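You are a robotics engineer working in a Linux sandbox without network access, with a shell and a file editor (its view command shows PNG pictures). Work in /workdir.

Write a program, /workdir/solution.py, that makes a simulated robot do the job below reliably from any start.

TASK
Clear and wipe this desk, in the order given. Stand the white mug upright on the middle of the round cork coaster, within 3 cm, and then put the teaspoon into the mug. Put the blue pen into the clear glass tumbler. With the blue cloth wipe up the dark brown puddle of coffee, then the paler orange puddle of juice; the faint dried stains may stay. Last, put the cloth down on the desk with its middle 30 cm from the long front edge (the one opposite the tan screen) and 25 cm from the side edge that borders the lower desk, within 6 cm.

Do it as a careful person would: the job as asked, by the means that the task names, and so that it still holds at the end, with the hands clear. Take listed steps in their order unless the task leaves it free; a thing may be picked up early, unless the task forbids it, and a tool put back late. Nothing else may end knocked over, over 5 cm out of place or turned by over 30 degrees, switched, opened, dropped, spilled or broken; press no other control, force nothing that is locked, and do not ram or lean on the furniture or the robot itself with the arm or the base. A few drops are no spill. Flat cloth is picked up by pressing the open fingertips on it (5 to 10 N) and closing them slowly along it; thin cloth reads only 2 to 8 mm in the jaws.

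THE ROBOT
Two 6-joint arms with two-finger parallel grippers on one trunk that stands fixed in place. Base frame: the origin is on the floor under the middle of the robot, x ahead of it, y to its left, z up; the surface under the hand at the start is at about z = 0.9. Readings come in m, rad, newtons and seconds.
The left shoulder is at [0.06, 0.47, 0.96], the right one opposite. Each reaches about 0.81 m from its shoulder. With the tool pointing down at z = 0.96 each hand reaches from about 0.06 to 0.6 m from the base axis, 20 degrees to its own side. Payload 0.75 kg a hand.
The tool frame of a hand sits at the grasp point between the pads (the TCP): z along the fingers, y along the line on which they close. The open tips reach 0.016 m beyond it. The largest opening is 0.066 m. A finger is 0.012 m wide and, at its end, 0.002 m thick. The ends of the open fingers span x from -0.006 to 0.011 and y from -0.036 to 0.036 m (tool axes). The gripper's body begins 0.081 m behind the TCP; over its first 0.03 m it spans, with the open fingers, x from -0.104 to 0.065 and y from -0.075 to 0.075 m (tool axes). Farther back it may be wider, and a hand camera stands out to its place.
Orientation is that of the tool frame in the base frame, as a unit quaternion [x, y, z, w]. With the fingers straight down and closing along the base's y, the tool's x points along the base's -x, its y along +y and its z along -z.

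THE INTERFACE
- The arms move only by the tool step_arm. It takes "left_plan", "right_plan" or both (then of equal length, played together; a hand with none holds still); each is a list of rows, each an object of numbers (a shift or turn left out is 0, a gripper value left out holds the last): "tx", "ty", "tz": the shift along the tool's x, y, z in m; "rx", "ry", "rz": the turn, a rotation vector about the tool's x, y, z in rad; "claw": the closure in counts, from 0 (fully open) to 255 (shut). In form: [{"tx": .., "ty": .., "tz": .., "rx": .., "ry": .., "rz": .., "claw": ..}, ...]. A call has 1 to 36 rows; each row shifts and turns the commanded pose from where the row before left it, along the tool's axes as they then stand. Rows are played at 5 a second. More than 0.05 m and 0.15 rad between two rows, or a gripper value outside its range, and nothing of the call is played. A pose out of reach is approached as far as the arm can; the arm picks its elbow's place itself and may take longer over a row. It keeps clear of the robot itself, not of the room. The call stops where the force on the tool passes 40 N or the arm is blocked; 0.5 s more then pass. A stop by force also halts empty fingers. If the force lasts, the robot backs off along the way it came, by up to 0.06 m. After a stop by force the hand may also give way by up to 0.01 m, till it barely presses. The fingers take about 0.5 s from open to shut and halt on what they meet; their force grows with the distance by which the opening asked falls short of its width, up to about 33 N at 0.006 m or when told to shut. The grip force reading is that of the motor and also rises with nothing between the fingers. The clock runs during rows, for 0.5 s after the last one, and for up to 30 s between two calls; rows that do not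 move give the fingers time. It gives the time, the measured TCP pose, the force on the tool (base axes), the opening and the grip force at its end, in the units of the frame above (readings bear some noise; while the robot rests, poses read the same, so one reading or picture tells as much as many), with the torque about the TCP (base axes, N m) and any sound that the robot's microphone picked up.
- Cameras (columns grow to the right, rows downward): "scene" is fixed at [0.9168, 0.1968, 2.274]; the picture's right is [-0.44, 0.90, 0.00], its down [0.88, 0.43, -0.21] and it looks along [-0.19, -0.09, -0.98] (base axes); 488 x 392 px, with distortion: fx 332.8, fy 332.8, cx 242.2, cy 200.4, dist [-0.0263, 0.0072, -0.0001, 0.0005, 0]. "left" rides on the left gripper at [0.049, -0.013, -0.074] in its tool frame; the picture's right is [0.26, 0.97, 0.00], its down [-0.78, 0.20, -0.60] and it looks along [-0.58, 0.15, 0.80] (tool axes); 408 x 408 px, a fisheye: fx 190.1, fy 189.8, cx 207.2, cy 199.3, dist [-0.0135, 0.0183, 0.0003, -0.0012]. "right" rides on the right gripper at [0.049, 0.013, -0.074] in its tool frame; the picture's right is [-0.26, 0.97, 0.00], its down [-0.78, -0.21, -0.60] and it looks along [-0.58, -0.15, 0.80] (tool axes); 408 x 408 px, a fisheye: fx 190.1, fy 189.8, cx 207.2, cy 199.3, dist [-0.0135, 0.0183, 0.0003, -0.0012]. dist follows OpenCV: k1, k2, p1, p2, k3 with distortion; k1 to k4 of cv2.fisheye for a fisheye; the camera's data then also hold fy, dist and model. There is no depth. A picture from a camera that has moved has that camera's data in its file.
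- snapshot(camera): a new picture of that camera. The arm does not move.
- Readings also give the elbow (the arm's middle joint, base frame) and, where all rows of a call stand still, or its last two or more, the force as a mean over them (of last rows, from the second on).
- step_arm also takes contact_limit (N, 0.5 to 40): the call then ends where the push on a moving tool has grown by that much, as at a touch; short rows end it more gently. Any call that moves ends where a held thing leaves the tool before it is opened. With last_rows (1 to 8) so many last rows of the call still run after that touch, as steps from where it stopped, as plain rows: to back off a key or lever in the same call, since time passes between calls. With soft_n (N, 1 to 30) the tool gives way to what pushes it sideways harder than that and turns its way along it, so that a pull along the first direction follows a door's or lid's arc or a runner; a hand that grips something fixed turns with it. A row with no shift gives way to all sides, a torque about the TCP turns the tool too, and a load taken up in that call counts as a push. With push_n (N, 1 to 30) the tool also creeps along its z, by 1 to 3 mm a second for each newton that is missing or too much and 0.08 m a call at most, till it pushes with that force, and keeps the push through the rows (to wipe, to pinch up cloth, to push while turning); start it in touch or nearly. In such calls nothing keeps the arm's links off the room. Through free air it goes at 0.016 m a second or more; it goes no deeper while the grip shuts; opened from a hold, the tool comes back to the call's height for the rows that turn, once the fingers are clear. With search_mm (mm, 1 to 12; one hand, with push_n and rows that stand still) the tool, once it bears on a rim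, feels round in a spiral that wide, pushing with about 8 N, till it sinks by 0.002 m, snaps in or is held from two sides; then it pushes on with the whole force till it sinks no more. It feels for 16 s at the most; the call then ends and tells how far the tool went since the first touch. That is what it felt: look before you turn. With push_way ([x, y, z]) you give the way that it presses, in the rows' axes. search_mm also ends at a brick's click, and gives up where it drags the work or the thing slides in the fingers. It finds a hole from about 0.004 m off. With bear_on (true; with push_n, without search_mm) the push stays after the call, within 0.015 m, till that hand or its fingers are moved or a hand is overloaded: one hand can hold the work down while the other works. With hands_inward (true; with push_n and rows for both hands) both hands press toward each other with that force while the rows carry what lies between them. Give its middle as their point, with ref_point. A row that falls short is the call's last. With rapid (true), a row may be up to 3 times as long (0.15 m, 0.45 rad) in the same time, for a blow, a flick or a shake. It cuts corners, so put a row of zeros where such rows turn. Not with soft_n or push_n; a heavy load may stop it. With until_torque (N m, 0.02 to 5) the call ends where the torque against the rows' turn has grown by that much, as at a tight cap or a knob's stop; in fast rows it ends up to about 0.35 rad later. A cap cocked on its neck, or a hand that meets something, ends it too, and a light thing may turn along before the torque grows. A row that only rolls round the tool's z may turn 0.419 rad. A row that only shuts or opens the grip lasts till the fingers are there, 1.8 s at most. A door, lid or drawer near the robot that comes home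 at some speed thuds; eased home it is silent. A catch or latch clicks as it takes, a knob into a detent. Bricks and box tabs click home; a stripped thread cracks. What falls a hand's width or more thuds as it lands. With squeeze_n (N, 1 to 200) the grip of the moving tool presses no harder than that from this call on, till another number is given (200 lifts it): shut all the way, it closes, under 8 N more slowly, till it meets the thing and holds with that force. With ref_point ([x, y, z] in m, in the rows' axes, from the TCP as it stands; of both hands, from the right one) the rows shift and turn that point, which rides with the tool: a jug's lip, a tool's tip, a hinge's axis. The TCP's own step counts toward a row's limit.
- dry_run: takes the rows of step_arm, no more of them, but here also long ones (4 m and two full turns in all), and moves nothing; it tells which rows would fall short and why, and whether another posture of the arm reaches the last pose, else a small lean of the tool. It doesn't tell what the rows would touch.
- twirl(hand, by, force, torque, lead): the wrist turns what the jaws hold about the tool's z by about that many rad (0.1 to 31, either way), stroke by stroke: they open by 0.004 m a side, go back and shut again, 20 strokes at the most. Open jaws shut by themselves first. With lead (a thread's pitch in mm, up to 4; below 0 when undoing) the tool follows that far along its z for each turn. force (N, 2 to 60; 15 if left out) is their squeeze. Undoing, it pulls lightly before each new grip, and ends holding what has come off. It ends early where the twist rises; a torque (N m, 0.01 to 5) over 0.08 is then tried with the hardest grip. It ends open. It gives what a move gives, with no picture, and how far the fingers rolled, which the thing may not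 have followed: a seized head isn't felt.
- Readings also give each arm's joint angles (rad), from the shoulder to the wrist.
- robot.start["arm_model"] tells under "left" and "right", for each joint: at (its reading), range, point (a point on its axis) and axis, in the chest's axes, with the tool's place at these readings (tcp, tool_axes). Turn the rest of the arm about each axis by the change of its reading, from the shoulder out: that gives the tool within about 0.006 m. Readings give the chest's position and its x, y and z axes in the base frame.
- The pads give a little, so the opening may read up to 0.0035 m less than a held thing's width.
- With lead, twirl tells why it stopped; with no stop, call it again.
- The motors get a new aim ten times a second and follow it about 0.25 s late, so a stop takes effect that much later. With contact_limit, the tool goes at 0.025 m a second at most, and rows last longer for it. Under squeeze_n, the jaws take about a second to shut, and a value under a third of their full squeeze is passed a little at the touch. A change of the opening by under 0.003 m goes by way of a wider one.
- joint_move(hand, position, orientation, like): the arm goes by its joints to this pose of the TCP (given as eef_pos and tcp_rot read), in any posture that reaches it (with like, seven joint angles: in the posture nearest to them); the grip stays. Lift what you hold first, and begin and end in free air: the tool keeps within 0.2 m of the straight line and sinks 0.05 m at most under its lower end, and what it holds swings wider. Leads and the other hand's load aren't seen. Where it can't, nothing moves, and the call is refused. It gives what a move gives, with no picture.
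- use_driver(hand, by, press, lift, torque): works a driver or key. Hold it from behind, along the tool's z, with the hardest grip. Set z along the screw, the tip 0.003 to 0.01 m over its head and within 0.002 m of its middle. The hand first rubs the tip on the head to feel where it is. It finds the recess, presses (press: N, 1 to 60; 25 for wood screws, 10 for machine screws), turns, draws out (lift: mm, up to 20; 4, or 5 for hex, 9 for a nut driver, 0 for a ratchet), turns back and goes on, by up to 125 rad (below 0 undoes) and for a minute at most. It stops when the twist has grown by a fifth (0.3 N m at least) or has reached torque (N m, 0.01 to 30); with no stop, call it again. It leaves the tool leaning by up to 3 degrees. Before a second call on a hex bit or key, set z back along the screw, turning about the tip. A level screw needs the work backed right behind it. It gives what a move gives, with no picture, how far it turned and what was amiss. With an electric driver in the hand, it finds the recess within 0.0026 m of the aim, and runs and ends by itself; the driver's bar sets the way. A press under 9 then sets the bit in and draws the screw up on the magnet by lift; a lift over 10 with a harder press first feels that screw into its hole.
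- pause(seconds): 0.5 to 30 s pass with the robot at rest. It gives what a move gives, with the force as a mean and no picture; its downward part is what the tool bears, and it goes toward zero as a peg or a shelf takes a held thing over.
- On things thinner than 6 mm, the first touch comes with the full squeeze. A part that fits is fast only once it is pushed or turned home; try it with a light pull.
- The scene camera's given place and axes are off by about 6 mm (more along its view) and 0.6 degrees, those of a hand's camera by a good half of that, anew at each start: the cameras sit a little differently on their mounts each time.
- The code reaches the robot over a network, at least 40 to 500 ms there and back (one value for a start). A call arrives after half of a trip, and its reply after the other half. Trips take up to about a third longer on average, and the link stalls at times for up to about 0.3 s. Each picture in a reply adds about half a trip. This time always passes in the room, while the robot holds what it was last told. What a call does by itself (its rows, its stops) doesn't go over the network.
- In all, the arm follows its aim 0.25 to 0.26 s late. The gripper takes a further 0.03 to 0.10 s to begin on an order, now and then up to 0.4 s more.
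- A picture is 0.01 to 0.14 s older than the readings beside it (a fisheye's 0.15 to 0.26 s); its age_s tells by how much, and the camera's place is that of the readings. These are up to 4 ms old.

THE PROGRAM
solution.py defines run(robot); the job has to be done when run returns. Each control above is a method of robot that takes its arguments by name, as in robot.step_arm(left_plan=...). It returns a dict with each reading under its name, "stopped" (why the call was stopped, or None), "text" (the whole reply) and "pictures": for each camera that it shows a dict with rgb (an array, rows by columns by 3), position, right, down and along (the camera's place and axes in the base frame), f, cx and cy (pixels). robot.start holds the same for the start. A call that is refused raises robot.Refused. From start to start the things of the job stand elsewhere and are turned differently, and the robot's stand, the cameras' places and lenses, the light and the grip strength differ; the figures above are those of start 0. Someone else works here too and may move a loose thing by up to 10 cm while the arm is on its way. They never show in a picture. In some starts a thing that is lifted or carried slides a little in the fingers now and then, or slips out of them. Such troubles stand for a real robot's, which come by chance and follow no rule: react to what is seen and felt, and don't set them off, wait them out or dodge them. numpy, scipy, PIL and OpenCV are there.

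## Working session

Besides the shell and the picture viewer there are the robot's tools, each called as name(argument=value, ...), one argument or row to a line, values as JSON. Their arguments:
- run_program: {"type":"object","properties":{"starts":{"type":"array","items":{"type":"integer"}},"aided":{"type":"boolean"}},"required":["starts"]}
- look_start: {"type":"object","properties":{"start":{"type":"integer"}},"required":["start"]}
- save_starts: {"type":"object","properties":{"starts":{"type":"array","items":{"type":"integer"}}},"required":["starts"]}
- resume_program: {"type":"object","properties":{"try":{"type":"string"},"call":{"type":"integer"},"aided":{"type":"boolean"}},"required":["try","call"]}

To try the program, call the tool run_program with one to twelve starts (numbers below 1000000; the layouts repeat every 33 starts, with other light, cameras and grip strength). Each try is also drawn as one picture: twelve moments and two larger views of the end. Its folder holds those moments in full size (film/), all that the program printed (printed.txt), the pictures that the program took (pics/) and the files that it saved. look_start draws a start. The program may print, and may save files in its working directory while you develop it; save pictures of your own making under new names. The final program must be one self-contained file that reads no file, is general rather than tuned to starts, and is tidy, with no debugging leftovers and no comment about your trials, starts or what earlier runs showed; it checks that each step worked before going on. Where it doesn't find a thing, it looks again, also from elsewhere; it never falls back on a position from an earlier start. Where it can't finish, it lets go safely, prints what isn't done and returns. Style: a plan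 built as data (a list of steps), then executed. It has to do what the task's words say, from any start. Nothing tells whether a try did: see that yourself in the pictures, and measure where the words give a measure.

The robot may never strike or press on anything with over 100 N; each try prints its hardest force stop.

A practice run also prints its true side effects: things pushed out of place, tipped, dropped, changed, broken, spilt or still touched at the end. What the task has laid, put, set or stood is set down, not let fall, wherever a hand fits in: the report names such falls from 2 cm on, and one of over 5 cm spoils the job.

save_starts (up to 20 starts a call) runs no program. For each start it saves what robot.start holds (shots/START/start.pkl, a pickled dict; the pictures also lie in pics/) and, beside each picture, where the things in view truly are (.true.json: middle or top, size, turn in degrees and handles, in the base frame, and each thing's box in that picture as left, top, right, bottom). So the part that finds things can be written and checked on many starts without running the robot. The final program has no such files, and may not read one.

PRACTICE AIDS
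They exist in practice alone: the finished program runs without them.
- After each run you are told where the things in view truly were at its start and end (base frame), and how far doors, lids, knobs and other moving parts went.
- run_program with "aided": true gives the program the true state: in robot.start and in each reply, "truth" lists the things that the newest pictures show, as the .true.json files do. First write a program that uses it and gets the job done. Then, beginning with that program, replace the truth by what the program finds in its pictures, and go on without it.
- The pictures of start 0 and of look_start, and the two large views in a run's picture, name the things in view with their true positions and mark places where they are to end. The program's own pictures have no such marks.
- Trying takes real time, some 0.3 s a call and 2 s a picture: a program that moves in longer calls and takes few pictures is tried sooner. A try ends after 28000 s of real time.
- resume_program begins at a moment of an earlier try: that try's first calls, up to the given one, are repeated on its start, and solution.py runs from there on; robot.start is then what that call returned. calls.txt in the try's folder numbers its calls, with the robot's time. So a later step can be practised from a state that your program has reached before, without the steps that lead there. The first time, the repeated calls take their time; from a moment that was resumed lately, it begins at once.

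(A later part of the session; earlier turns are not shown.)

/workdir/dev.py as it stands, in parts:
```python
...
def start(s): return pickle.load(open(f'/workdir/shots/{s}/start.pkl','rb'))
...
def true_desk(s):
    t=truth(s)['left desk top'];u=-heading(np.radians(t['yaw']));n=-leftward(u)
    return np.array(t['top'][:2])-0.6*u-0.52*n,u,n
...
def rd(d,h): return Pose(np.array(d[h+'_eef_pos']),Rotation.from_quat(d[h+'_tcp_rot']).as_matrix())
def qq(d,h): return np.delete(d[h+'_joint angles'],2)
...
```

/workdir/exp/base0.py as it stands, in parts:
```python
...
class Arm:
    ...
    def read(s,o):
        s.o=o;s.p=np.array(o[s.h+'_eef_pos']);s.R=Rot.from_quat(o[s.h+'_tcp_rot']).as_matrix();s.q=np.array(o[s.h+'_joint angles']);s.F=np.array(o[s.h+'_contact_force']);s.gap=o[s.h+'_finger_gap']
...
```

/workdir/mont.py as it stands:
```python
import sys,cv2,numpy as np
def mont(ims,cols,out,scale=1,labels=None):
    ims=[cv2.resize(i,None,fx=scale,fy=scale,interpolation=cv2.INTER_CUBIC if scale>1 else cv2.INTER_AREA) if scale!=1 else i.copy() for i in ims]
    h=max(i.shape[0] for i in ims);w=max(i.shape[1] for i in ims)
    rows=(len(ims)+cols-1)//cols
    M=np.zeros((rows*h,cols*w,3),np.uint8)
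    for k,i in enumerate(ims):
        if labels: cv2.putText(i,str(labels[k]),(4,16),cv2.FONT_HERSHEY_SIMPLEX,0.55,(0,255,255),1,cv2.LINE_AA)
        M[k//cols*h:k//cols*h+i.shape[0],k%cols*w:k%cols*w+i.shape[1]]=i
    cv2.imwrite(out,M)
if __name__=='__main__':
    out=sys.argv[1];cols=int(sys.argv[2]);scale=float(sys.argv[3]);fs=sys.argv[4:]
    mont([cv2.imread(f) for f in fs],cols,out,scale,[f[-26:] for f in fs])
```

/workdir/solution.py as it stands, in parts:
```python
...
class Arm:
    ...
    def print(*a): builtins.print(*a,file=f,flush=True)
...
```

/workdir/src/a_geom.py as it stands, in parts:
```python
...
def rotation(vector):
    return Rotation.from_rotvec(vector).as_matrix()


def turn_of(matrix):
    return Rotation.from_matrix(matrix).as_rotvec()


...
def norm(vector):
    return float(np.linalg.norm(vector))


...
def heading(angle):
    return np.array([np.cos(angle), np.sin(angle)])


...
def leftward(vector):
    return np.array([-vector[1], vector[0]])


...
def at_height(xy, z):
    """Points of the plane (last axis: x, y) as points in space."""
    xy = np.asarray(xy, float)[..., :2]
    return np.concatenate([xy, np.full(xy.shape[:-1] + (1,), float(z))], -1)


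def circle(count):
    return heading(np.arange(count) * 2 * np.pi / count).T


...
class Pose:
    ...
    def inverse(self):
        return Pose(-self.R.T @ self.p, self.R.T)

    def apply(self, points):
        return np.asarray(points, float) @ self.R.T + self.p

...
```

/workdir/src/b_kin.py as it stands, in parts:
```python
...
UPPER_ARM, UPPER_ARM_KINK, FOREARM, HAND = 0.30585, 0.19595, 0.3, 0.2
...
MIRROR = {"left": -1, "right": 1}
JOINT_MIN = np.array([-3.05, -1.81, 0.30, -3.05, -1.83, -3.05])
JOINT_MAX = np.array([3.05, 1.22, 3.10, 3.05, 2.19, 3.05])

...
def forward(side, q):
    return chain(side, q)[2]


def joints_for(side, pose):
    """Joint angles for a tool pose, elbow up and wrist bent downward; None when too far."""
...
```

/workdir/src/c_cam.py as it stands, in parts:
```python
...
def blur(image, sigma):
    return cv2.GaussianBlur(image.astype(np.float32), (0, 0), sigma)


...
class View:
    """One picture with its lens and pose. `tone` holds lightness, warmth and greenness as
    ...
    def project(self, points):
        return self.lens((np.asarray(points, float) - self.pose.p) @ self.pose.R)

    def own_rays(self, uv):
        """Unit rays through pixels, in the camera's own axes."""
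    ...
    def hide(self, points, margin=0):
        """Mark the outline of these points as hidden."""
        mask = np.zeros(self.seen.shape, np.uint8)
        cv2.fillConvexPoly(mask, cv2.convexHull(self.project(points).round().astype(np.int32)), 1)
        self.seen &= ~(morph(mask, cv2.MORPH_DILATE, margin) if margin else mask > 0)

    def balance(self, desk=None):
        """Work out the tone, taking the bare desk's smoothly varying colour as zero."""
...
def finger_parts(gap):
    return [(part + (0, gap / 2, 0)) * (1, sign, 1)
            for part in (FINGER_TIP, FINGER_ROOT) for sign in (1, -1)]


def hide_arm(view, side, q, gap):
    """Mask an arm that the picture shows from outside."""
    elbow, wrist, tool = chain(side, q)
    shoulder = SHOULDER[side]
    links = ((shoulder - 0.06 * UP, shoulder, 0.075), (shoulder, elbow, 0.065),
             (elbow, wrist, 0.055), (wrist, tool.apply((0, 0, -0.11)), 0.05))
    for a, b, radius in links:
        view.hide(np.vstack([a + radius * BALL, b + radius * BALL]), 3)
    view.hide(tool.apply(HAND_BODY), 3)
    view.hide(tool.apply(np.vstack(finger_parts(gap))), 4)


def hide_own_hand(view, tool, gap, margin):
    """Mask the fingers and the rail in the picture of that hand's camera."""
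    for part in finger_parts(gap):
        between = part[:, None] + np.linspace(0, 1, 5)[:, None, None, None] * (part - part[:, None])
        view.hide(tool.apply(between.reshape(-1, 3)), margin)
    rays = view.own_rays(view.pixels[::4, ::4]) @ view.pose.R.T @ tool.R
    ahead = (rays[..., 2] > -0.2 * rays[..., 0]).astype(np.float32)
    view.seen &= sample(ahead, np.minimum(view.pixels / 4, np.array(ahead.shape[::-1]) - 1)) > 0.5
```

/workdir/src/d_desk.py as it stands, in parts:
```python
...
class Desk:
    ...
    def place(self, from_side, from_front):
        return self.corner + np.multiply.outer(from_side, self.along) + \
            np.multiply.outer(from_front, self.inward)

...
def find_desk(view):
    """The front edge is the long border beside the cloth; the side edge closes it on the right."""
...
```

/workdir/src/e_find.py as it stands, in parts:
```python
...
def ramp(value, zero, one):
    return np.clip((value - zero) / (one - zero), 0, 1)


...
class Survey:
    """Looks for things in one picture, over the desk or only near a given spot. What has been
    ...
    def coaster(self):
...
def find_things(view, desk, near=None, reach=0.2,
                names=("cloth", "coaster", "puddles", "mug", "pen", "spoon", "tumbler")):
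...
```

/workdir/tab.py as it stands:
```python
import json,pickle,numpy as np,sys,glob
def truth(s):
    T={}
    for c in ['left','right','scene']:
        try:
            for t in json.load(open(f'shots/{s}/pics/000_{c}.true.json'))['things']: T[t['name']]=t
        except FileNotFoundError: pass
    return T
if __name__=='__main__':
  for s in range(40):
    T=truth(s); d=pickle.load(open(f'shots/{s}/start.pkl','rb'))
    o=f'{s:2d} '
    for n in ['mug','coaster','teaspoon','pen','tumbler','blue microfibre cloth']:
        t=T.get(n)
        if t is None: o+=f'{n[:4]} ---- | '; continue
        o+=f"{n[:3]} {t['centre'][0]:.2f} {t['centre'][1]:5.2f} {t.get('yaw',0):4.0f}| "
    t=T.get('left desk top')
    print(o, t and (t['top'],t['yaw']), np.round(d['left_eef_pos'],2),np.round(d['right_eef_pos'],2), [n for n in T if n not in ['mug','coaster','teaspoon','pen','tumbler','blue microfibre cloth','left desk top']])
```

```bash
cd /workdir; grep -v "^left\|^chest\|^right_[etmgjf]\|^t:\|joints allow" runs/007_start0/log.txt | sed 's/ gap 0.0 None \[\]//; s/wall=[0-9.]* //' | cut -c1-240
```

```text
t=2.7 n=10 cmd [ 0.5  -0.38  1.1 ] err mm [-3.  -1.2  0.7] deg [ 0.3  0.3 -0.2] F [-18.5  -2.7 -11.5] q [0.197 0.342 0.    0.965 0.007 1.838 0.003]
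t=4.8 n=6 cmd [ 0.5  -0.38  0.95] err mm [1.  0.1 1.9] deg [ 0.5  0.  -0.3] F [3.9 0.5 4.2] q [0.197 0.347 0.    1.459 0.009 1.335 0.002]
t=6.2 n=3 cmd [ 0.5  -0.38  0.94] err mm [1.5 0.6 3. ] deg [ 0.6 -0.3 -0.3] F [ 1.9 -0.1  5.7] q [0.199 0.354 0.    1.48  0.009 1.302 0.002]
t=7.7 n=3 cmd [ 0.5  -0.38  0.93] err mm [1.8 0.7 2.9] deg [ 0.6 -0.3 -0.3] F [1.8 0.4 4.8] q [0.199 0.363 0.    1.499 0.009 1.274 0.002]
t=9.1 n=3 cmd [ 0.5  -0.38  0.92] err mm [1.8 0.7 3.2] deg [ 0.5 -0.2 -0.3] F [2.4 0.5 6.3] q [0.199 0.375 0.    1.517 0.009 1.246 0.002]
t=10.6 n=3 cmd [ 0.5   -0.38   0.915] err mm [1.8 0.5 3.5] deg [ 0.5 -0.2 -0.3] F [1.4 0.7 5.7] q [0.199 0.38  0.    1.525 0.009 1.232 0.002]
t=12.0 n=3 cmd [ 0.5  -0.38  0.91] err mm [1.3 0.7 5.4] deg [ 0.6 -0.3 -0.2] F [ 6.3  2.1 11.8] q [0.199 0.38  0.    1.534 0.009 1.22  0.   ]
t=13.5 n=3 cmd [ 0.5   -0.38   0.905] err mm [ 1.3  0.6 10.3] deg [ 0.7 -0.7 -0.2] F [ 5.8  1.2 18.5] q [0.199 0.377 0.    1.541 0.009 1.211 0.   ]
t=15.0 n=3 cmd [ 0.5  -0.38  0.9 ] err mm [ 1.4  0.6 15.2] deg [ 0.7 -0.9 -0.2] F [ 0.8  0.2 25.4] q [ 0.199  0.375  0.     1.545  0.009  1.204 -0.002]
t=16.5 n=3 cmd [ 0.5  -0.38  0.89] err mm [ 1.5  0.5 25. ] deg [ 0.9 -1.6 -0.2] F [-0.8 -0.9 36.8] q [ 0.197  0.367  0.     1.56   0.009  1.185 -0.002]
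t=17.7 n=3 cmd [ 0.5  -0.38  0.88] err mm [ 1.   1.6 36.2] deg [ 0.8 -2.1 -0.2] F [-9.3 -1.5 -2.8] q [0.202 0.36  0.    1.566 0.007 1.178 0.002] gap 0.0 stopped in row 2 (right hand): the force on the tool passed its limit at 50 N (the read
t=19.2 n=3 cmd [ 0.5  -0.38  0.87] err mm [ 3.   1.5 45.8] deg [ 1.1 -2.9 -0.2] F [ 6.1  1.9 16.9] q [0.201 0.358 0.    1.571 0.009 1.162 0.   ]
t=20.7 n=3 cmd [ 0.5  -0.38  0.88] err mm [ 1.   1.1 36.1] deg [ 0.9 -2.2 -0.2] F [-9.2 -0.8 -1.5] q [0.201 0.358 0.    1.569 0.009 1.173 0.   ]
t=22.3 n=3 cmd [ 0.5  -0.38  0.89] err mm [-1.1  0.6 28.8] deg [ 0.7 -1.4 -0.2] F [-7.2 -0.1 -5.9] q [0.199 0.358 0.    1.559 0.01  1.201 0.   ]
t=23.8 n=3 cmd [ 0.5  -0.38  0.9 ] err mm [-1.3  0.4 24.9] deg [ 0.7 -0.7 -0.2] F [-3.4 -0.3 -7.8] q [0.199 0.356 0.    1.539 0.01  1.23  0.   ]
t=25.3 n=3 cmd [ 0.5  -0.38  0.91] err mm [-1.9  0.3 21.3] deg [ 0.6 -0.4 -0.3] F [ 0.2  1.  -8.5] q [0.199 0.353 0.    1.522 0.01  1.258 0.   ]
t=26.7 n=3 cmd [ 0.5  -0.38  0.92] err mm [-2.2  0.  21.7] deg [ 0.6 -0.4 -0.3] F [ 0.   0.9 -8.6] q [0.199 0.342 0.    1.504 0.01  1.288 0.   ]
t=28.2 n=3 cmd [ 0.5  -0.38  0.93] err mm [-1.2  0.1 21.4] deg [ 0.6 -0.4 -0.3] F [ 0.5  0.8 -7.6] q [0.199 0.337 0.    1.478 0.01  1.319 0.   ]
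t=29.7 n=3 cmd [ 0.5  -0.38  0.94] err mm [-0.8 -0.1 21.7] deg [ 0.7 -0.4 -0.2] F [ 0.5  1.2 -8.9] q [0.197 0.33  0.    1.454 0.01  1.351 0.   ]
t=31.1 n=3 cmd [ 0.5  -0.38  0.95] err mm [-1.8 -0.3 21.2] deg [ 0.7 -0.4 -0.2] F [ 0.7  1.6 -8.2] q [0.197 0.319 0.    1.435 0.01  1.379 0.   ]
t=32.6 n=3 cmd [ 0.5  -0.38  0.96] err mm [-2.  -1.  21.8] deg [ 0.7 -0.4 -0.2] F [ 0.7  0.9 -8.8] q [ 0.195  0.312  0.     1.412  0.01   1.41  -0.002]
contact_limit
t=33.9 n=2 cmd [ 0.5  -0.38  1.  ] err mm [-2.3 -1.  21.5] deg [ 0.7 -0.5 -0.1] F [ 0.5 -0.3 -6.5] q [ 0.195  0.297  0.     1.302  0.01   1.534 -0.002]
t=35.1 n=2 cmd [ 0.5  -0.38  0.97] err mm [-0.3 -1.  30.7] deg [ 0.9 -1.4 -0.2] F [13.8  3.1  4.4] q [ 0.195  0.297  0.     1.37   0.01   1.447 -0.002]
t=37.7 n=20 cmd [ 0.5  -0.38  0.87] err mm [ -0.5  -1.7 106.8] deg [ 0.9 -2.3 -0.4] F [-9.8 -2.  -5.3] q [ 0.195  0.297  0.     1.452  0.007  1.353 -0.002] gap 0.0 stopped in row 8 (right hand): the force on the tool changed by as much as w
right_contact_force: [-9.8, -2.0, -5.3]
stops so far: 1, the hardest at 50 N
stopped in row 8 (right hand): the force on the tool changed by as much as was asked; the commanded pose now lies on the row's line, as far along as the tool got
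t=39.2 n=3 cmd [ 0.4995 -0.3817  0.9768] err mm [-0.9  0.1  2. ] deg [-0.   0.3  0.1] F [-11.1  -1.5  -4.7] q [ 0.195  0.297  0.     1.445  0.009  1.363 -0.002]
push
t=42.2 n=11 cmd [ 0.4995 -0.3817  0.9768] err mm [  2.5   0.7 -24.8] deg [ 0.2 -0.6  0.1] F [2.4 0.5 5.3] q [ 0.195  0.318  0.     1.506  0.009  1.267 -0.002]
right_contact_force: [2.4, 0.5, 5.3]
stops so far: 1, the hardest at 50 N
t=43.7 n=3 cmd [ 0.4995 -0.3817  0.9768] err mm [  2.3   0.7 -25.3] deg [ 0.2 -0.4  0.1] F [1.6 1.1 5.7] q [ 0.195  0.318  0.     1.506  0.009  1.267 -0.002]
t=46.6 n=10 cmd [ 0.4995 -0.3317  0.9768] err mm [  1.7  -0.6 -59.2] deg [0.1 0.1 0.1] F [-10.4  -3.2   1.7] q [0.3   0.393 0.    1.506 0.007 1.201 0.103]
right_contact_force: [-10.4, -3.2, 1.7]
stops so far: 1, the hardest at 50 N
t=48.0 n=3 cmd [ 0.4995 -0.3317  0.9768] err mm [  1.9  -0.4 -59.3] deg [0.1 0.1 0.1] F [-9.4 -3.6  1.6] q [0.3   0.394 0.    1.506 0.007 1.199 0.103]
t=49.7 n=4 cmd [ 0.4995 -0.3317  1.0268] err mm [  2.3   0.4 -75.8] deg [-0.4  2.   0.2] F [-0.8 -0.1 -7.6] q [0.302 0.387 0.    1.4   0.007 1.346 0.105]
t=51.3 n=4 cmd [ 0.4995 -0.3317  1.0768] err mm [  3.3   0.8 -77. ] deg [-0.4  2.   0.2] F [ 0.4 -0.2 -8.3] q [0.302 0.368 0.    1.267 0.007 1.499 0.105]
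```

```bash
cd /workdir; cat > src/f_arm.py <<'E'
# ---------------------------------------------------------------------------------------------
# Moving an arm
# ---------------------------------------------------------------------------------------------
class Setback(Exception):
    """A step did not work out; the desk has to be looked at again."""


def friction_lag(q, rising):
    """How far each joint's reading stays from its command after moving up or down its scale."""
    load = 4.4 * np.sin(q[1] + UPPER_ARM_KINK) + 4.2 * np.sin(q[1] + q[2])
    when_rising = np.array([0.0, -0.004, -0.005, -0.003, 0.0, -0.003])
    when_falling = np.array([0.003, 0.0047 * load, 0.007, 0.003, 0.007, 0.004])
    return np.where(rising, when_rising, when_falling)


class Arm:
    """One arm. Poses and joint angles given to it are true ones: it takes off the calibrated
    joint offsets and leads each joint by what friction will hold back."""

    def __init__(self, robot, side):
        self.robot, self.side = robot, side
        self.offsets = np.zeros(6)
        self.take(robot.start)
        self.command = forward(side, self.reading)
        self.mount = self.command.inverse() @ View(robot.start["pictures"][side]).pose
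        self.rising = np.ones(6, bool)
        self.trim = np.zeros((2, 6))
        self.lead = np.zeros(6)
        self.in_step = False
        self.aim = self.q

    def take(self, reply):
        self.reading = np.delete(np.array(reply[f"{self.side}_joint angles"], float), 2)
        self.gap = reply[f"{self.side}_finger_gap"]
        self.force = np.array(reply.get(f"{self.side}_mean force") or reply[f"{self.side}_contact_force"])

    @property
    def q(self):
        return self.reading + self.offsets

    @property
    def pose(self):
        return forward(self.side, self.q)

    def send(self, rows, **options):
        for first in range(0, len(rows), 36):
            reply = self.robot.step_arm(**{f"{self.side}_plan": rows[first:first + 36]}, **options)
            self.take(reply)
            if reply["stopped"] or "out of reach" in reply["text"]:
                self.command, self.aim = forward(self.side, self.reading), self.q
                self.lead, self.in_step = np.zeros(6), False
                raise Setback(f"the {self.side} arm stopped: {reply['stopped'] or 'out of reach'}")

    def fall_in_step(self):
        """Give the controller an absolute pose, so that its command is known again."""
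        pose = forward(self.side, self.reading)
        self.take(self.robot.joint_move(hand=self.side, position=pose.p.tolist(),
                                        orientation=Rotation.from_matrix(pose.R).as_quat().tolist(),
                                        like=np.insert(self.reading, 2, 0.0).tolist()))
        self.command, self.lead, self.aim, self.in_step = pose, np.zeros(6), self.q, True

    def rows_to(self, target):
        """Rows that take the command to this pose."""
        step = self.command.inverse() @ target
        turn = turn_of(step.R)
        count = int(max(norm(step.p) / 0.049, norm(turn) / 0.148)) + 1
        self.command = target
        return [dict(zip(("tx", "ty", "tz", "rx", "ry", "rz"), map(float, (
            *rotation(turn * i / count).T @ step.p / count, *turn / count)))) for i in range(count)]

    def follow(self, path, speed=0.2, gap=None, free=True, rest=0):
        """Move along joint waypoints. `free` says that the tool touches nothing at the end."""
        path = np.vstack([self.q if free else self.aim, path])
        poses = [forward(self.side, q) for q in path]
        effort = np.cumsum([0] + [max(norm(b.p - a.p), 0.28 * norm(turn_of(a.R.T @ b.R))) + 1e-9
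                                  for a, b in zip(poses, poses[1:])])
        count = int(np.ceil(effort[-1] / (speed * 0.2)))
        pace = np.minimum(np.minimum(np.arange(count + 2), np.arange(count + 2)[::-1]) + 1, 3.0) \
            if count > 2 else np.ones(count)
        marks = np.cumsum(pace) / pace.sum() * effort[-1]
        rows, turning_point, asked = [], path[0].copy(), np.zeros(6, bool)
        for q in np.stack([np.interp(marks, effort, column) for column in path.T], 1):
            moved = np.abs(q - turning_point) > 0.003
            self.rising = np.where(moved, q > turning_point, self.rising)
            turning_point, asked = np.where(moved, q, turning_point), asked | moved
            lag = friction_lag(q, self.rising) + np.where(self.rising, *self.trim)
            self.lead = np.where(asked, -lag, self.lead)
            order = np.clip(q - self.offsets + self.lead, JOINT_MIN - 0.01, JOINT_MAX)
            rows += self.rows_to(forward(self.side, order))
        if gap is not None:
            rows[0]["claw"] = claw_for(gap)
        self.aim = path[-1]
        self.send(rows + [{"tx": 0.0}] * rest)
        if free:
            for row, direction in zip(self.trim, (self.rising, ~self.rising)):
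                row += np.clip(self.q - self.aim, -0.015, 0.015) * (asked & direction)
            self.trim = np.clip(self.trim, -0.03, 0.03)

    def line(self, start, end):
        """Joint waypoints of a straight move; None where it leaves the reach."""
        turn = turn_of(end.R @ start.R.T)
        count = int(max(norm(end.p - start.p) / 0.01, norm(turn) / 0.05)) + 1
        path = [joints_for(self.side, start.moved((end.p - start.p) * s, turn * s))
                for s in np.arange(1, count + 1) / count]
        return None if any(q is None or not within_limits(q) for q in path) else np.array(path)

    def glide(self, end, speed=0.1, gap=None, free=True, rest=0):
        """Move in a straight line."""
        path = self.line(self.pose if free else forward(self.side, self.aim), end)
        if path is None:
            raise Setback(f"the {self.side} arm cannot reach that far")
        self.follow(path, speed, gap, free, rest)

    def settle(self, target, tolerance=0.002, tries=3):
        for _ in range(tries):
            if norm(self.pose.p - target.p) > tolerance:
                self.glide(target, 0.05)

    def grip(self, gap, steps=1, rest=2, **options):
        """Open or shut the jaws to this gap, in so many rows."""
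        claws = np.linspace(claw_for(self.gap), claw_for(gap), steps + 1)[1:]
        self.send([{"claw": int(round(c))} for c in claws] + [{"tx": 0.0}] * rest, **options)


def claw_for(gap):
    return int(np.clip(round(255 * (1 - gap / FULL_GAP)), 0, 255))


def within_limits(q, margin=0.0):
    return bool(np.all(q >= JOINT_MIN + margin * np.array([1, 1, 0.2, 1, 1, 1])) and
                np.all(q <= JOINT_MAX - margin * np.array([1, 0.2, 1, 1, 0.5, 1])))


E
cat > src/g_calib.py <<'E'
# ---------------------------------------------------------------------------------------------
# Calibration: joint offsets, hand camera mounts and the scene camera's pose, fitted together so
# that the hand cameras and the scene camera agree on the outlines that they see on the desk
# ---------------------------------------------------------------------------------------------
SCENE_DOUBT = [0.006, 0.006, 0.01] + [0.008] * 3
ARM_DOUBT = [0.015, 0.02, 0.02, 0.04, 0.035, 0.05] + [0.0035] * 3 + [0.005] * 3
POSE_DOUBT = np.array([0.001] * 3 + [0.003] * 3)


def slopes(function, x):
    """A function's value and its numerical Jacobian."""
    value = function(x)
    return value, np.stack([(function(x + 1e-5 * e) - value) / 1e-5 for e in np.eye(len(x))], 1)


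def landmarks(desk, things):
    """Points on outlines: their place, outward normal, kind (index of `marks`) and doubt."""
    groups = []
    sides, fronts = np.arange(0.02, 1.0, 0.02), np.arange(0.02, 0.3, 0.02)
    groups.append((desk.place(sides, 0.0), -desk.inward, DESK_Z, 0, 0.007))
    groups.append((desk.place(0.0, fronts), -desk.along, DESK_Z, 0, 0.007))
    if "coaster" in things:
        groups.append((things["coaster"].xy + COASTER_RADIUS * circle(24), circle(24), DESK_Z + 0.004, 1, 0.004))
    for name in {"coffee", "juice"} & set(things):
        outline = things[name].outline
        groups.append((outline[(outline @ circle(16).T).argmax(0)], circle(16), DESK_Z, 1, 0.006))
    if "pen" in things:
        along = heading(things["pen"].angle)
        for across in (leftward(along), -leftward(along)):
            spots = things["pen"].xy + np.linspace(-0.05, 0.045, 6)[:, None] * along + 0.005 * across
            groups.append((spots, across, DESK_Z + 0.005, 2, 0.005))
    return tuple(map(np.concatenate, zip(*[
        (at_height(xy, z), at_height(np.broadcast_to(normal, xy.shape), 0),
         np.full(len(xy), kind), np.full(len(xy), doubt)) for xy, normal, z, kind, doubt in groups])))


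def marks(view):
    """Images that are high on the bare desk, on cork or puddles, and on the pen."""
    light, warmth, _ = np.moveaxis(view.tone, -1, 0)
    return np.dstack([ramp(light, -0.7, -0.1) * ramp(np.abs(warmth), 0.2, 0.05), ramp(warmth, 0.15, 0.4),
                      ramp(light, -0.2, -0.7) * ramp(warmth, 0.1, -0.1)]).astype(np.float32)


def match_outlines(view, image, points, normals, kinds, reach):
    """Where the view shows each outline point, searched along its normal, and which were found."""
    steps = np.linspace(-reach, reach, 25)
    values, seen = view.at(points[:, None] + steps[:, None] * normals[:, None], image)
    values = values[np.arange(len(kinds)), :, kinds]
    fall = -np.gradient(cv2.GaussianBlur(values, (9, 1), 1.5), axis=1)
    peak, index = fall.argmax(1)[:, None], np.arange(25)
    weights = np.maximum(fall - 0.5 * fall.max(1, keepdims=True), 0) * (np.abs(index - peak) < 6)
    drop = np.where(index <= peak, values, 0).max(1) - np.where(index >= peak, values, 1).min(1)
    found = seen.all(1) & (drop > 0.4) & (peak[:, 0] % 24 > 0)
    return view.project(points + (weights @ steps / (weights.sum(1) + 1e-9))[:, None] * normals), found


def meet_plane(pose, rays, heights):
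    rays = rays @ pose.R.T
    return pose.p + rays * ((heights - pose.p[2]) / np.minimum(rays[:, 2], -1e-3))[:, None]


class Calibration:
    def __init__(self, arms, scene_pose):
        self.arms, self.given_scene = arms, scene_pose
        self.given_mount = {side: arm.mount for side, arm in arms.items()}
        self.slot = {side: slice(6 + 12 * i, 18 + 12 * i) for i, side in enumerate(arms)}
        self.doubt = np.array(SCENE_DOUBT + ARM_DOUBT * len(arms))
        self.x = np.zeros(len(self.doubt))
        self.sightings, self.tips, self.done = [], {}, set()

    def scene_pose(self, x=None):
        x = self.x if x is None else x
        return self.given_scene.moved(x[:3], x[3:6])

    def mount(self, side, x):
        return self.given_mount[side].moved(x[self.slot[side]][6:9], x[self.slot[side]][9:])

    def camera_pose(self, side, reading, x):
        return forward(side, reading + x[self.slot[side]][:6]) @ self.mount(side, x)

    def sight(self, side, reading, view, outlines, search):
        """Match one hand picture with the outlines, first turning it to its best fit."""
        points, normals, kinds, doubt = outlines
        view.pose = start = self.camera_pose(side, reading, self.x)
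        image = marks(view)
        soft, rows = blur(image, 2.5), np.arange(len(kinds))

        def agreement(turn):
            view.pose = start.moved(0.0, turn)
            values, seen = view.at(np.stack([points - 0.012 * normals, points + 0.012 * normals]), soft)
            return ((values[0] - values[1])[rows, kinds] * seen.all(0)) @ np.array([0.6, 1, 0])[kinds] - \
                0.5 * (turn @ turn) / 0.07 ** 2

        tilts = np.radians(np.arange(-search, search + 1, 2))
        x = np.r_[np.zeros(3), max((np.array([a, b, c]) for a in tilts for b in tilts
                                    for c in tilts[1::3] if search), key=agreement, default=np.zeros(3))]
        prior = np.diag(1 / np.array([0.012] * 3 + [0.07] * 3) ** 2)
        for reach in (0.025, 0.015, 0.008, 0.007):
            view.pose = start.moved(x[:3], x[3:])
            uv, found = match_outlines(view, image, points, normals, kinds, reach)
            rays, P, N = view.own_rays(uv[found]), points[found], normals[found]
            grain = 0.001 / (np.linalg.norm(view.project(P + 0.001 * N) - view.project(P), axis=1) + 1e-3)
            sigma = doubt[found] * np.hypot(1, grain / 0.003)
            for _ in range(3):
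                miss, J = slopes(lambda x: ((meet_plane(start.moved(x[:3], x[3:]), rays, P[:, 2]) - P) * N).sum(1), x)
                weight = 1 / (sigma * (1 + (miss / (reach / 3 + grain)) ** 2)) ** 2
                x = x - np.linalg.solve(J.T * weight @ J + prior, J.T * weight @ miss + prior @ x)
        keep = np.abs(miss) < 0.003 + grain
        if keep.sum() >= 20:
            scene = self.scene_pose()
            self.sightings.append((side, reading, rays[keep], (P[keep] - scene.p) @ scene.R,
                                   P[keep, 2], N[keep], sigma[keep]))

    def sight_fingers(self, side, views, gap):
        """Find the open fingertips, which stay dark while the room behind them changes."""
        image = np.max([np.clip(view.tone[..., 0], -1.0, -0.2) for view in views], 0).astype(np.float32)
        lens, camera, self.tips[side] = views[0].lens, self.mount(side, self.x).inverse(), []
        for part, sign in zip(finger_parts(gap), (1, -1)):
            tip = np.array([0.004, sign * (gap / 2 + 0.001), 0.008])
            uv = lens(camera.apply(tip))
            u, v = uv.round().astype(int)
            shape = np.ones((244, 244), np.float32)
            corners = (lens(camera.apply(with_edges(part))) - (u, v) + 30.5) * 4 - 0.5
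            cv2.fillConvexPoly(shape, cv2.convexHull(corners.round().astype(np.int32)), 0)
            fit = cv2.matchTemplate(image[v - 52:v + 53, u - 52:u + 53],
                                    cv2.resize(shape, (61, 61), interpolation=cv2.INTER_AREA), cv2.TM_CCOEFF_NORMED)
            _, best, _, at = cv2.minMaxLoc(cv2.resize(fit, None, fx=5, fy=5, interpolation=cv2.INTER_CUBIC))
            if best > 0.85:
                self.tips[side].append((tip, uv + (np.array(at) - 112) / 5, lens))

    def solve(self):
        """Fit all sightings; gives their median miss in metres."""
        for _ in range(4):
            H, g, misses = np.diag(1 / self.doubt ** 2), self.x / self.doubt ** 2, [np.zeros(1)]
            for side, reading, rays, scene_rays, z, normals, sigma in self.sightings:
                def gaps(y):
                    camera = self.camera_pose(side, reading, y[6:]).moved(y[:3], y[3:6])
                    apart = meet_plane(camera, rays, z) - meet_plane(self.scene_pose(y[6:]), scene_rays, z)
                    return (apart * normals).sum(1)

                miss, J = slopes(gaps, np.r_[np.zeros(6), self.x])
                slack, J = J[:, :6] * POSE_DOUBT, J[:, 6:]
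                W = np.linalg.inv(np.diag(sigma ** 2 + miss ** 2) + slack @ slack.T)
                H, g = H + J.T @ W @ J, g + J.T @ W @ miss
                misses.append(np.abs(miss))
            for side, tips in self.tips.items():
                for tip, uv, lens in tips:
                    miss, J = slopes(lambda x: (lens(self.mount(side, x).inverse().apply(tip)) - uv) / 1.5, self.x)
                    H, g = H + J.T @ J, g + J.T @ miss
            self.x = self.x - np.linalg.solve(H, g)
        for side, arm in self.arms.items():
            arm.aim = arm.aim + self.x[self.slot[side]][:6] - arm.offsets
            arm.offsets, arm.mount = self.x[self.slot[side]][:6], self.mount(side, self.x)
        return float(np.median(np.concatenate(misses)))


E
python - <<'E'
s=open('/workdir/src/c_cam.py').read()
s=s.replace('''    for part in finger_parts(gap):
        between = part[:, None] + np.linspace(0, 1, 5)[:, None, None, None] * (part - part[:, None])
        view.hide(tool.apply(between.reshape(-1, 3)), margin)
''','''    for part in finger_parts(gap):
        view.hide(tool.apply(with_edges(part)), margin)
''')
s=s.replace('''def hide_arm(''','''def with_edges(corners):
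    """Corners with points along the lines between them, for lenses that bend lines."""
    shares = np.linspace(0, 1, 5)[:, None, None, None]
    return (corners[:, None] + shares * (corners - corners[:, None])).reshape(-1, 3)


def hide_arm(''')
open('/workdir/src/c_cam.py','w').write(s)
s=open('/workdir/src/b_kin.py').read()
s=s.replace("JOINT_MIN = np.array([-3.05, -1.81, 0.30, -3.05, -1.83, -3.05])","JOINT_MIN = np.array([-3.0, -1.75, 0.31, -3.0, 0.08, -3.0])").replace("JOINT_MAX = np.array([3.05, 1.22, 3.10, 3.05, 2.19, 3.05])","JOINT_MAX = np.array([3.0, 1.2, 2.9, 3.0, 2.17, 3.0])")
open('/workdir/src/b_kin.py','w').write(s)
E
cat > exp/t.py <<'E'
exec(open('dev.py').read())
class FR: pass
for s in [0,1,27]:
    L=pickle.load(open(f'runs/004_start{s}/log.pkl','rb'));c,u,n=true_desk(s);T=truth(s)
    R=FR();R.start=start(s)
    for sub in [slice(0,None),slice(0,None,4),slice(1,None,4),slice(2,None,4)]:
        arms={h:Arm(R,h) for h in('left','right')}
        v=View(L[0]['pictures']['scene']).balance();cal=Calibration(arms,v.pose);d=find_desk(v)
        if d is None:
            off=Survey(v,Desk(c,u)).coaster().xy-T['coaster']['centre'][:2];d=Desk(c+off,u)
        v.balance(d);F=find_things(v,d);ol=landmarks(d,F);t0=time.time()
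        for h in('right','left'):
            vs=[]
            for e in [e for e in L[1:] if e['h']==h][sub]:
                w=View(e['s']['pictures'][h]);hide_own_hand(w,rd(e['o'],h),0.066,10);w.balance(d);vs.append(w)
                cal.sight(h,qq(e['o'],h),w,ol,8)
            cal.sight_fingers(h,vs,0.0663)
        m=cal.solve();dt=time.time()-t0
        v.pose=cal.scene_pose();F=find_things(v,d)
        print(s,len(cal.sightings),round(dt,1),'miss',round(m*1e3,1),'coa',((F['coaster'].xy-T['coaster']['centre'][:2])*1e3).round(1),'tum',((F['tumbler'].xy-T['tumbler']['centre'][:2])*1e3).round(1),*[f"| {np.degrees(a.offsets).round(1)} {(cal.x[cal.slot[h]][6:9]*1e3).round(1)} {len(cal.tips[h])} tcp {((forward(h,np.array([.8,.6,1.1,0,.9,0])+a.offsets).p-forward(h,np.array([.8,.6,1.1,0,.9,0])).p)*1e3).round(1)}" for h,a in arms.items()])
E
python exp/t.py
```

```text
0 42 3.2 miss 1.3 coa [-1.8  1.3] tum [-1.3  0.8] | [-0.  -0.4  0.3  0.6 -0.8  0.8] [ 4.2  0.7 -6. ] 2 tcp [-0.1 -1.8  4.2] | [-1.2 -0.9  0.6  2.9  0.2  3.6] [ 5.3  2.1 -0.2] 2 tcp [ 1.1 -5.4  4.8]
0 11 0.8 miss 1.3 coa [-1.3 -1.2] tum [ 0.2 -2.2] | [ 0.  -0.8  0.8  0.6 -1.1  0.8] [ 3.8  0.6 -3.8] 2 tcp [-1.3 -1.7  5. ] | [-0.8 -0.4  0.   2.1  0.5  4. ] [4.4 1.9 0.7] 2 tcp [ 1.3 -3.3  3.4]
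0 12 0.8 miss 1.5 coa [-4.8  3.8] tum [-5.3  1.3] | [-0.  -0.1 -0.3  0.6 -0.3  0.9] [ 3.6  0.4 -3.3] 2 tcp [ 0.3 -2.5  3.8] | [-0.8 -0.7  0.3  2.9  0.7  3.5] [4.4 1.9 1.1] 2 tcp [-1.3 -3.   4.9]
0 9 0.7 miss 1.5 coa [-4.8  6.3] tum [-3.8  4.8] | [-0.1 -0.8 -0.   0.6  0.6  0.8] [ 3.5  0.8 -2.5] 2 tcp [-1.4  1.2  8.1] | [-0.6 -0.7  0.3  3.1  0.4  4. ] [4.6 1.9 0.7] 2 tcp [-2.7 -0.5  4.6]
1 43 3.1 miss 1.2 coa [-2.   2.5] tum [-4.  2.] | [-0.5  0.  -0.1  1.   1.1 -1.7] [ 2.3 -1.1  4.9] 2 tcp [ 0.1  4.3 -1.7] | [ 0.7 -0.3  0.  -1.   0.1 -0.6] [ 1.8  2.4 -2.2] 2 tcp [-3.9  3.4  3.5]
1 11 0.8 miss 1.2 coa [-1. -1.] tum [-2. -2.] | [-0.4  0.  -0.1  0.9  0.9 -1.7] [ 1.9 -1.3  5.4] 2 tcp [-0.6  2.7 -1.2] | [ 0.5 -0.5 -0.1 -1.1  0.4 -0.4] [ 1.4  2.1 -1.2] 2 tcp [-2.5  1.3  5. ]
1 12 0.9 miss 1.2 coa [-2.5  4. ] tum [-4.5  2.5] | [-0.6  0.1 -0.3  1.   1.3 -1.9] [ 2.2 -1.3  5.4] 2 tcp [ 0.8  4.7 -1.7] | [ 0.9 -0.2 -0.1 -1.   0.2 -0.6] [ 1.3  2.  -1. ] 2 tcp [-5.1  4.8  3.1]
1 10 0.8 miss 1.3 coa [-2.5 -0. ] tum [-4.  -0.5] | [-0.2  0.1 -0.4  0.8  1.1 -1.5] [ 2.1 -1.   5.4] 2 tcp [-1.1  1.7 -0.6] | [ 0.4 -0.6  0.1 -0.8  0.4 -0.6] [ 1.5  2.  -1.1] 2 tcp [-2.6  0.2  5.2]
27 42 3.3 miss 1.1 coa [2.9 4.4] tum [0.9 3.4] | [-0.1  0.1 -0.5 -0.2 -0.1 -0.6] [2.5 1.1 0.1] 2 tcp [ 3.  -0.1  2. ] | [-0.6 -0.3 -0.1  2.6 -0.9  2.1] [ 0.5 -0.6  2.4] 2 tcp [1.8 2.6 6.5]
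27 11 0.9 miss 1.1 coa [2.4 1.4] tum [1.9 0.4] | [ 0.  -0.2 -0.1 -0.1 -0.4 -0.6] [2.3 0.8 1.5] 2 tcp [ 1. -1.  3.] | [-0.4 -0.3 -0.3  2.2 -0.6  2.5] [ 0.1 -0.9  2.9] 2 tcp [1.  3.1 6.9]
27 12 0.8 miss 1.3 coa [1.4 4.9] tum [-0.1  3.9] | [-0.1  0.2 -0.6 -0.2 -0.  -0.7] [2.7 0.7 1. ] 2 tcp [ 3.2 -0.1  1.6] | [-0.5 -0.3 -0.2  2.6 -0.7  2.1] [ 0.4 -0.9  2.6] 2 tcp [0.7 3.2 6.2]
27 9 0.7 miss 1.2 coa [1.4 6.4] tum [-0.1  5.4] | [-0.3 -0.2 -0.6  0.   0.6 -0.8] [2.2 1.  1.9] 2 tcp [2.4 1.9 5. ] | [-0.4 -0.3 -0.2  2.6 -1.   2.3] [ 0.5 -0.8  2.3] 2 tcp [0.5 4.6 6.7]
```

```bash
cd /workdir; ls; ls src runs; wc -l src/*.py; cat src/a_geom.py src/b_kin.py
```

```text
dev.py
exp
mont.py
pics
runs
shots
solution.py
src
start0
tab.py
v
runs:
003_start0
004_start0
004_start1
004_start27
007_start0

src:
a_geom.py
b_kin.py
c_cam.py
d_desk.py
e_find.py
f_arm.py
g_calib.py
  103 src/a_geom.py
   45 src/b_kin.py
  199 src/c_cam.py
   81 src/d_desk.py
  286 src/e_find.py
  133 src/f_arm.py
  156 src/g_calib.py
 1003 total
"""Clear and wipe the desk: mug onto the coaster, spoon into the mug, pen into the tumbler,
wipe up the coffee and then the juice, and lay the cloth down at its place."""
from dataclasses import dataclass, field

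import cv2
import numpy as np
from scipy.spatial.transform import Rotation

# ---------------------------------------------------------------------------------------------
# Sizes (m)
# ---------------------------------------------------------------------------------------------
DESK_Z = 0.9
MUG_RADIUS, MUG_HEIGHT, MUG_WALL = 0.039, 0.095, 0.004
GLASS_RADIUS, GLASS_HEIGHT = 0.039, 0.092
COASTER_RADIUS, COASTER_HEIGHT = 0.05, 0.006
STICK_LENGTH = 0.141
CLOTH_FROM_FRONT, CLOTH_FROM_SIDE = 0.30, 0.25

TIP = 0.016
FULL_GAP = 0.066
UP = np.array([0.0, 0.0, 1.0])


# ---------------------------------------------------------------------------------------------
# Geometry
# ---------------------------------------------------------------------------------------------
def rotation(vector):
    return Rotation.from_rotvec(vector).as_matrix()


def turn_of(matrix):
    return Rotation.from_matrix(matrix).as_rotvec()


def about_y(angle):
    c, s = np.cos(angle), np.sin(angle)
    return np.array([[c, 0, s], [0, 1, 0], [-s, 0, c]])


def about_z(angle):
    c, s = np.cos(angle), np.sin(angle)
    return np.array([[c, -s, 0], [s, c, 0], [0, 0, 1]])


def norm(vector):
    return float(np.linalg.norm(vector))


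def unit(vector):
    return np.asarray(vector, float) / max(norm(vector), 1e-9)


def heading(angle):
    return np.array([np.cos(angle), np.sin(angle)])


def bearing(vector):
    return float(np.arctan2(vector[1], vector[0]))


def leftward(vector):
    return np.array([-vector[1], vector[0]])


def wrap(angle):
    return (angle + np.pi) % (2 * np.pi) - np.pi


def at_height(xy, z):
    """Points of the plane (last axis: x, y) as points in space."""
    xy = np.asarray(xy, float)[..., :2]
    return np.concatenate([xy, np.full(xy.shape[:-1] + (1,), float(z))], -1)


def circle(count):
    return heading(np.arange(count) * 2 * np.pi / count).T


def to_segment(points, a, b):
    """Distance of points from the segment from a to b."""
    along = np.clip((points - a) @ (b - a) / max(norm(b - a) ** 2, 1e-12), 0, 1)
    return np.linalg.norm(points - a - np.asarray(along)[..., None] * (b - a), axis=-1)


@dataclass
class Pose:
    p: np.ndarray
    R: np.ndarray

    def __matmul__(self, other):
        return Pose(self.p + self.R @ other.p, self.R @ other.R)

    def inverse(self):
        return Pose(-self.R.T @ self.p, self.R.T)

    def apply(self, points):
        return np.asarray(points, float) @ self.R.T + self.p

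    def moved(self, shift, turn=(0, 0, 0)):
        """Shifted, and turned about its own origin, both along the base's axes."""
        return Pose(self.p + shift, rotation(turn) @ self.R)


# ---------------------------------------------------------------------------------------------
# The arms' kinematics (six joints, spherical wrist)
# ---------------------------------------------------------------------------------------------
UPPER_ARM, UPPER_ARM_KINK, FOREARM, HAND = 0.30585, 0.19595, 0.3, 0.2
SHOULDER = {"left": np.array([0.06, 0.47, 0.96]), "right": np.array([0.06, -0.47, 0.96])}
MIRROR = {"left": -1, "right": 1}
JOINT_MIN = np.array([-3.0, -1.75, 0.31, -3.0, 0.08, -3.0])
JOINT_MAX = np.array([3.0, 1.2, 2.9, 3.0, 2.17, 3.0])


def chain(side, q):
    """Elbow, wrist and tool pose at these joint angles."""
    base = about_z(MIRROR[side] * q[0])
    elbow = SHOULDER[side] + (base @ about_y(q[1] + UPPER_ARM_KINK))[:, 2] * UPPER_ARM
    fore = base @ about_y(q[1] + q[2])
    wrist = elbow + fore[:, 2] * FOREARM
    R = fore @ about_z(MIRROR[side] * q[3]) @ about_y(q[4]) @ about_z(MIRROR[side] * q[5])
    return elbow, wrist, Pose(wrist + R[:, 2] * HAND, R)


def forward(side, q):
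    return chain(side, q)[2]


def joints_for(side, pose):
    """Joint angles for a tool pose, elbow up and wrist bent downward; None when too far."""
    wrist = pose.p - pose.R[:, 2] * HAND - SHOULDER[side]
    cosine = (wrist @ wrist - UPPER_ARM ** 2 - FOREARM ** 2) / (2 * UPPER_ARM * FOREARM)
    if abs(cosine) >= 1:
        return None
    bend, swing = np.arccos(cosine), bearing(wrist)
    lean = np.arctan2(np.hypot(wrist[0], wrist[1]), wrist[2])
    lean -= np.arctan2(FOREARM * np.sin(bend), UPPER_ARM + FOREARM * cosine)
    M = (about_z(swing) @ about_y(lean + bend)).T @ pose.R
    sign = MIRROR[side]
    return np.array([sign * swing, lean - UPPER_ARM_KINK, bend + UPPER_ARM_KINK,
                     sign * np.arctan2(M[1, 2], M[0, 2]), np.arccos(np.clip(M[2, 2], -1, 1)),
                     sign * np.arctan2(M[2, 1], -M[2, 0])])


def tool_axes(azimuth, tilt=0.0, roll=0.0):
    """Fingers down, then leant toward the azimuth; without roll the camera is underneath."""
    return about_z(azimuth) @ about_y(np.pi - tilt) @ about_z(roll)
```

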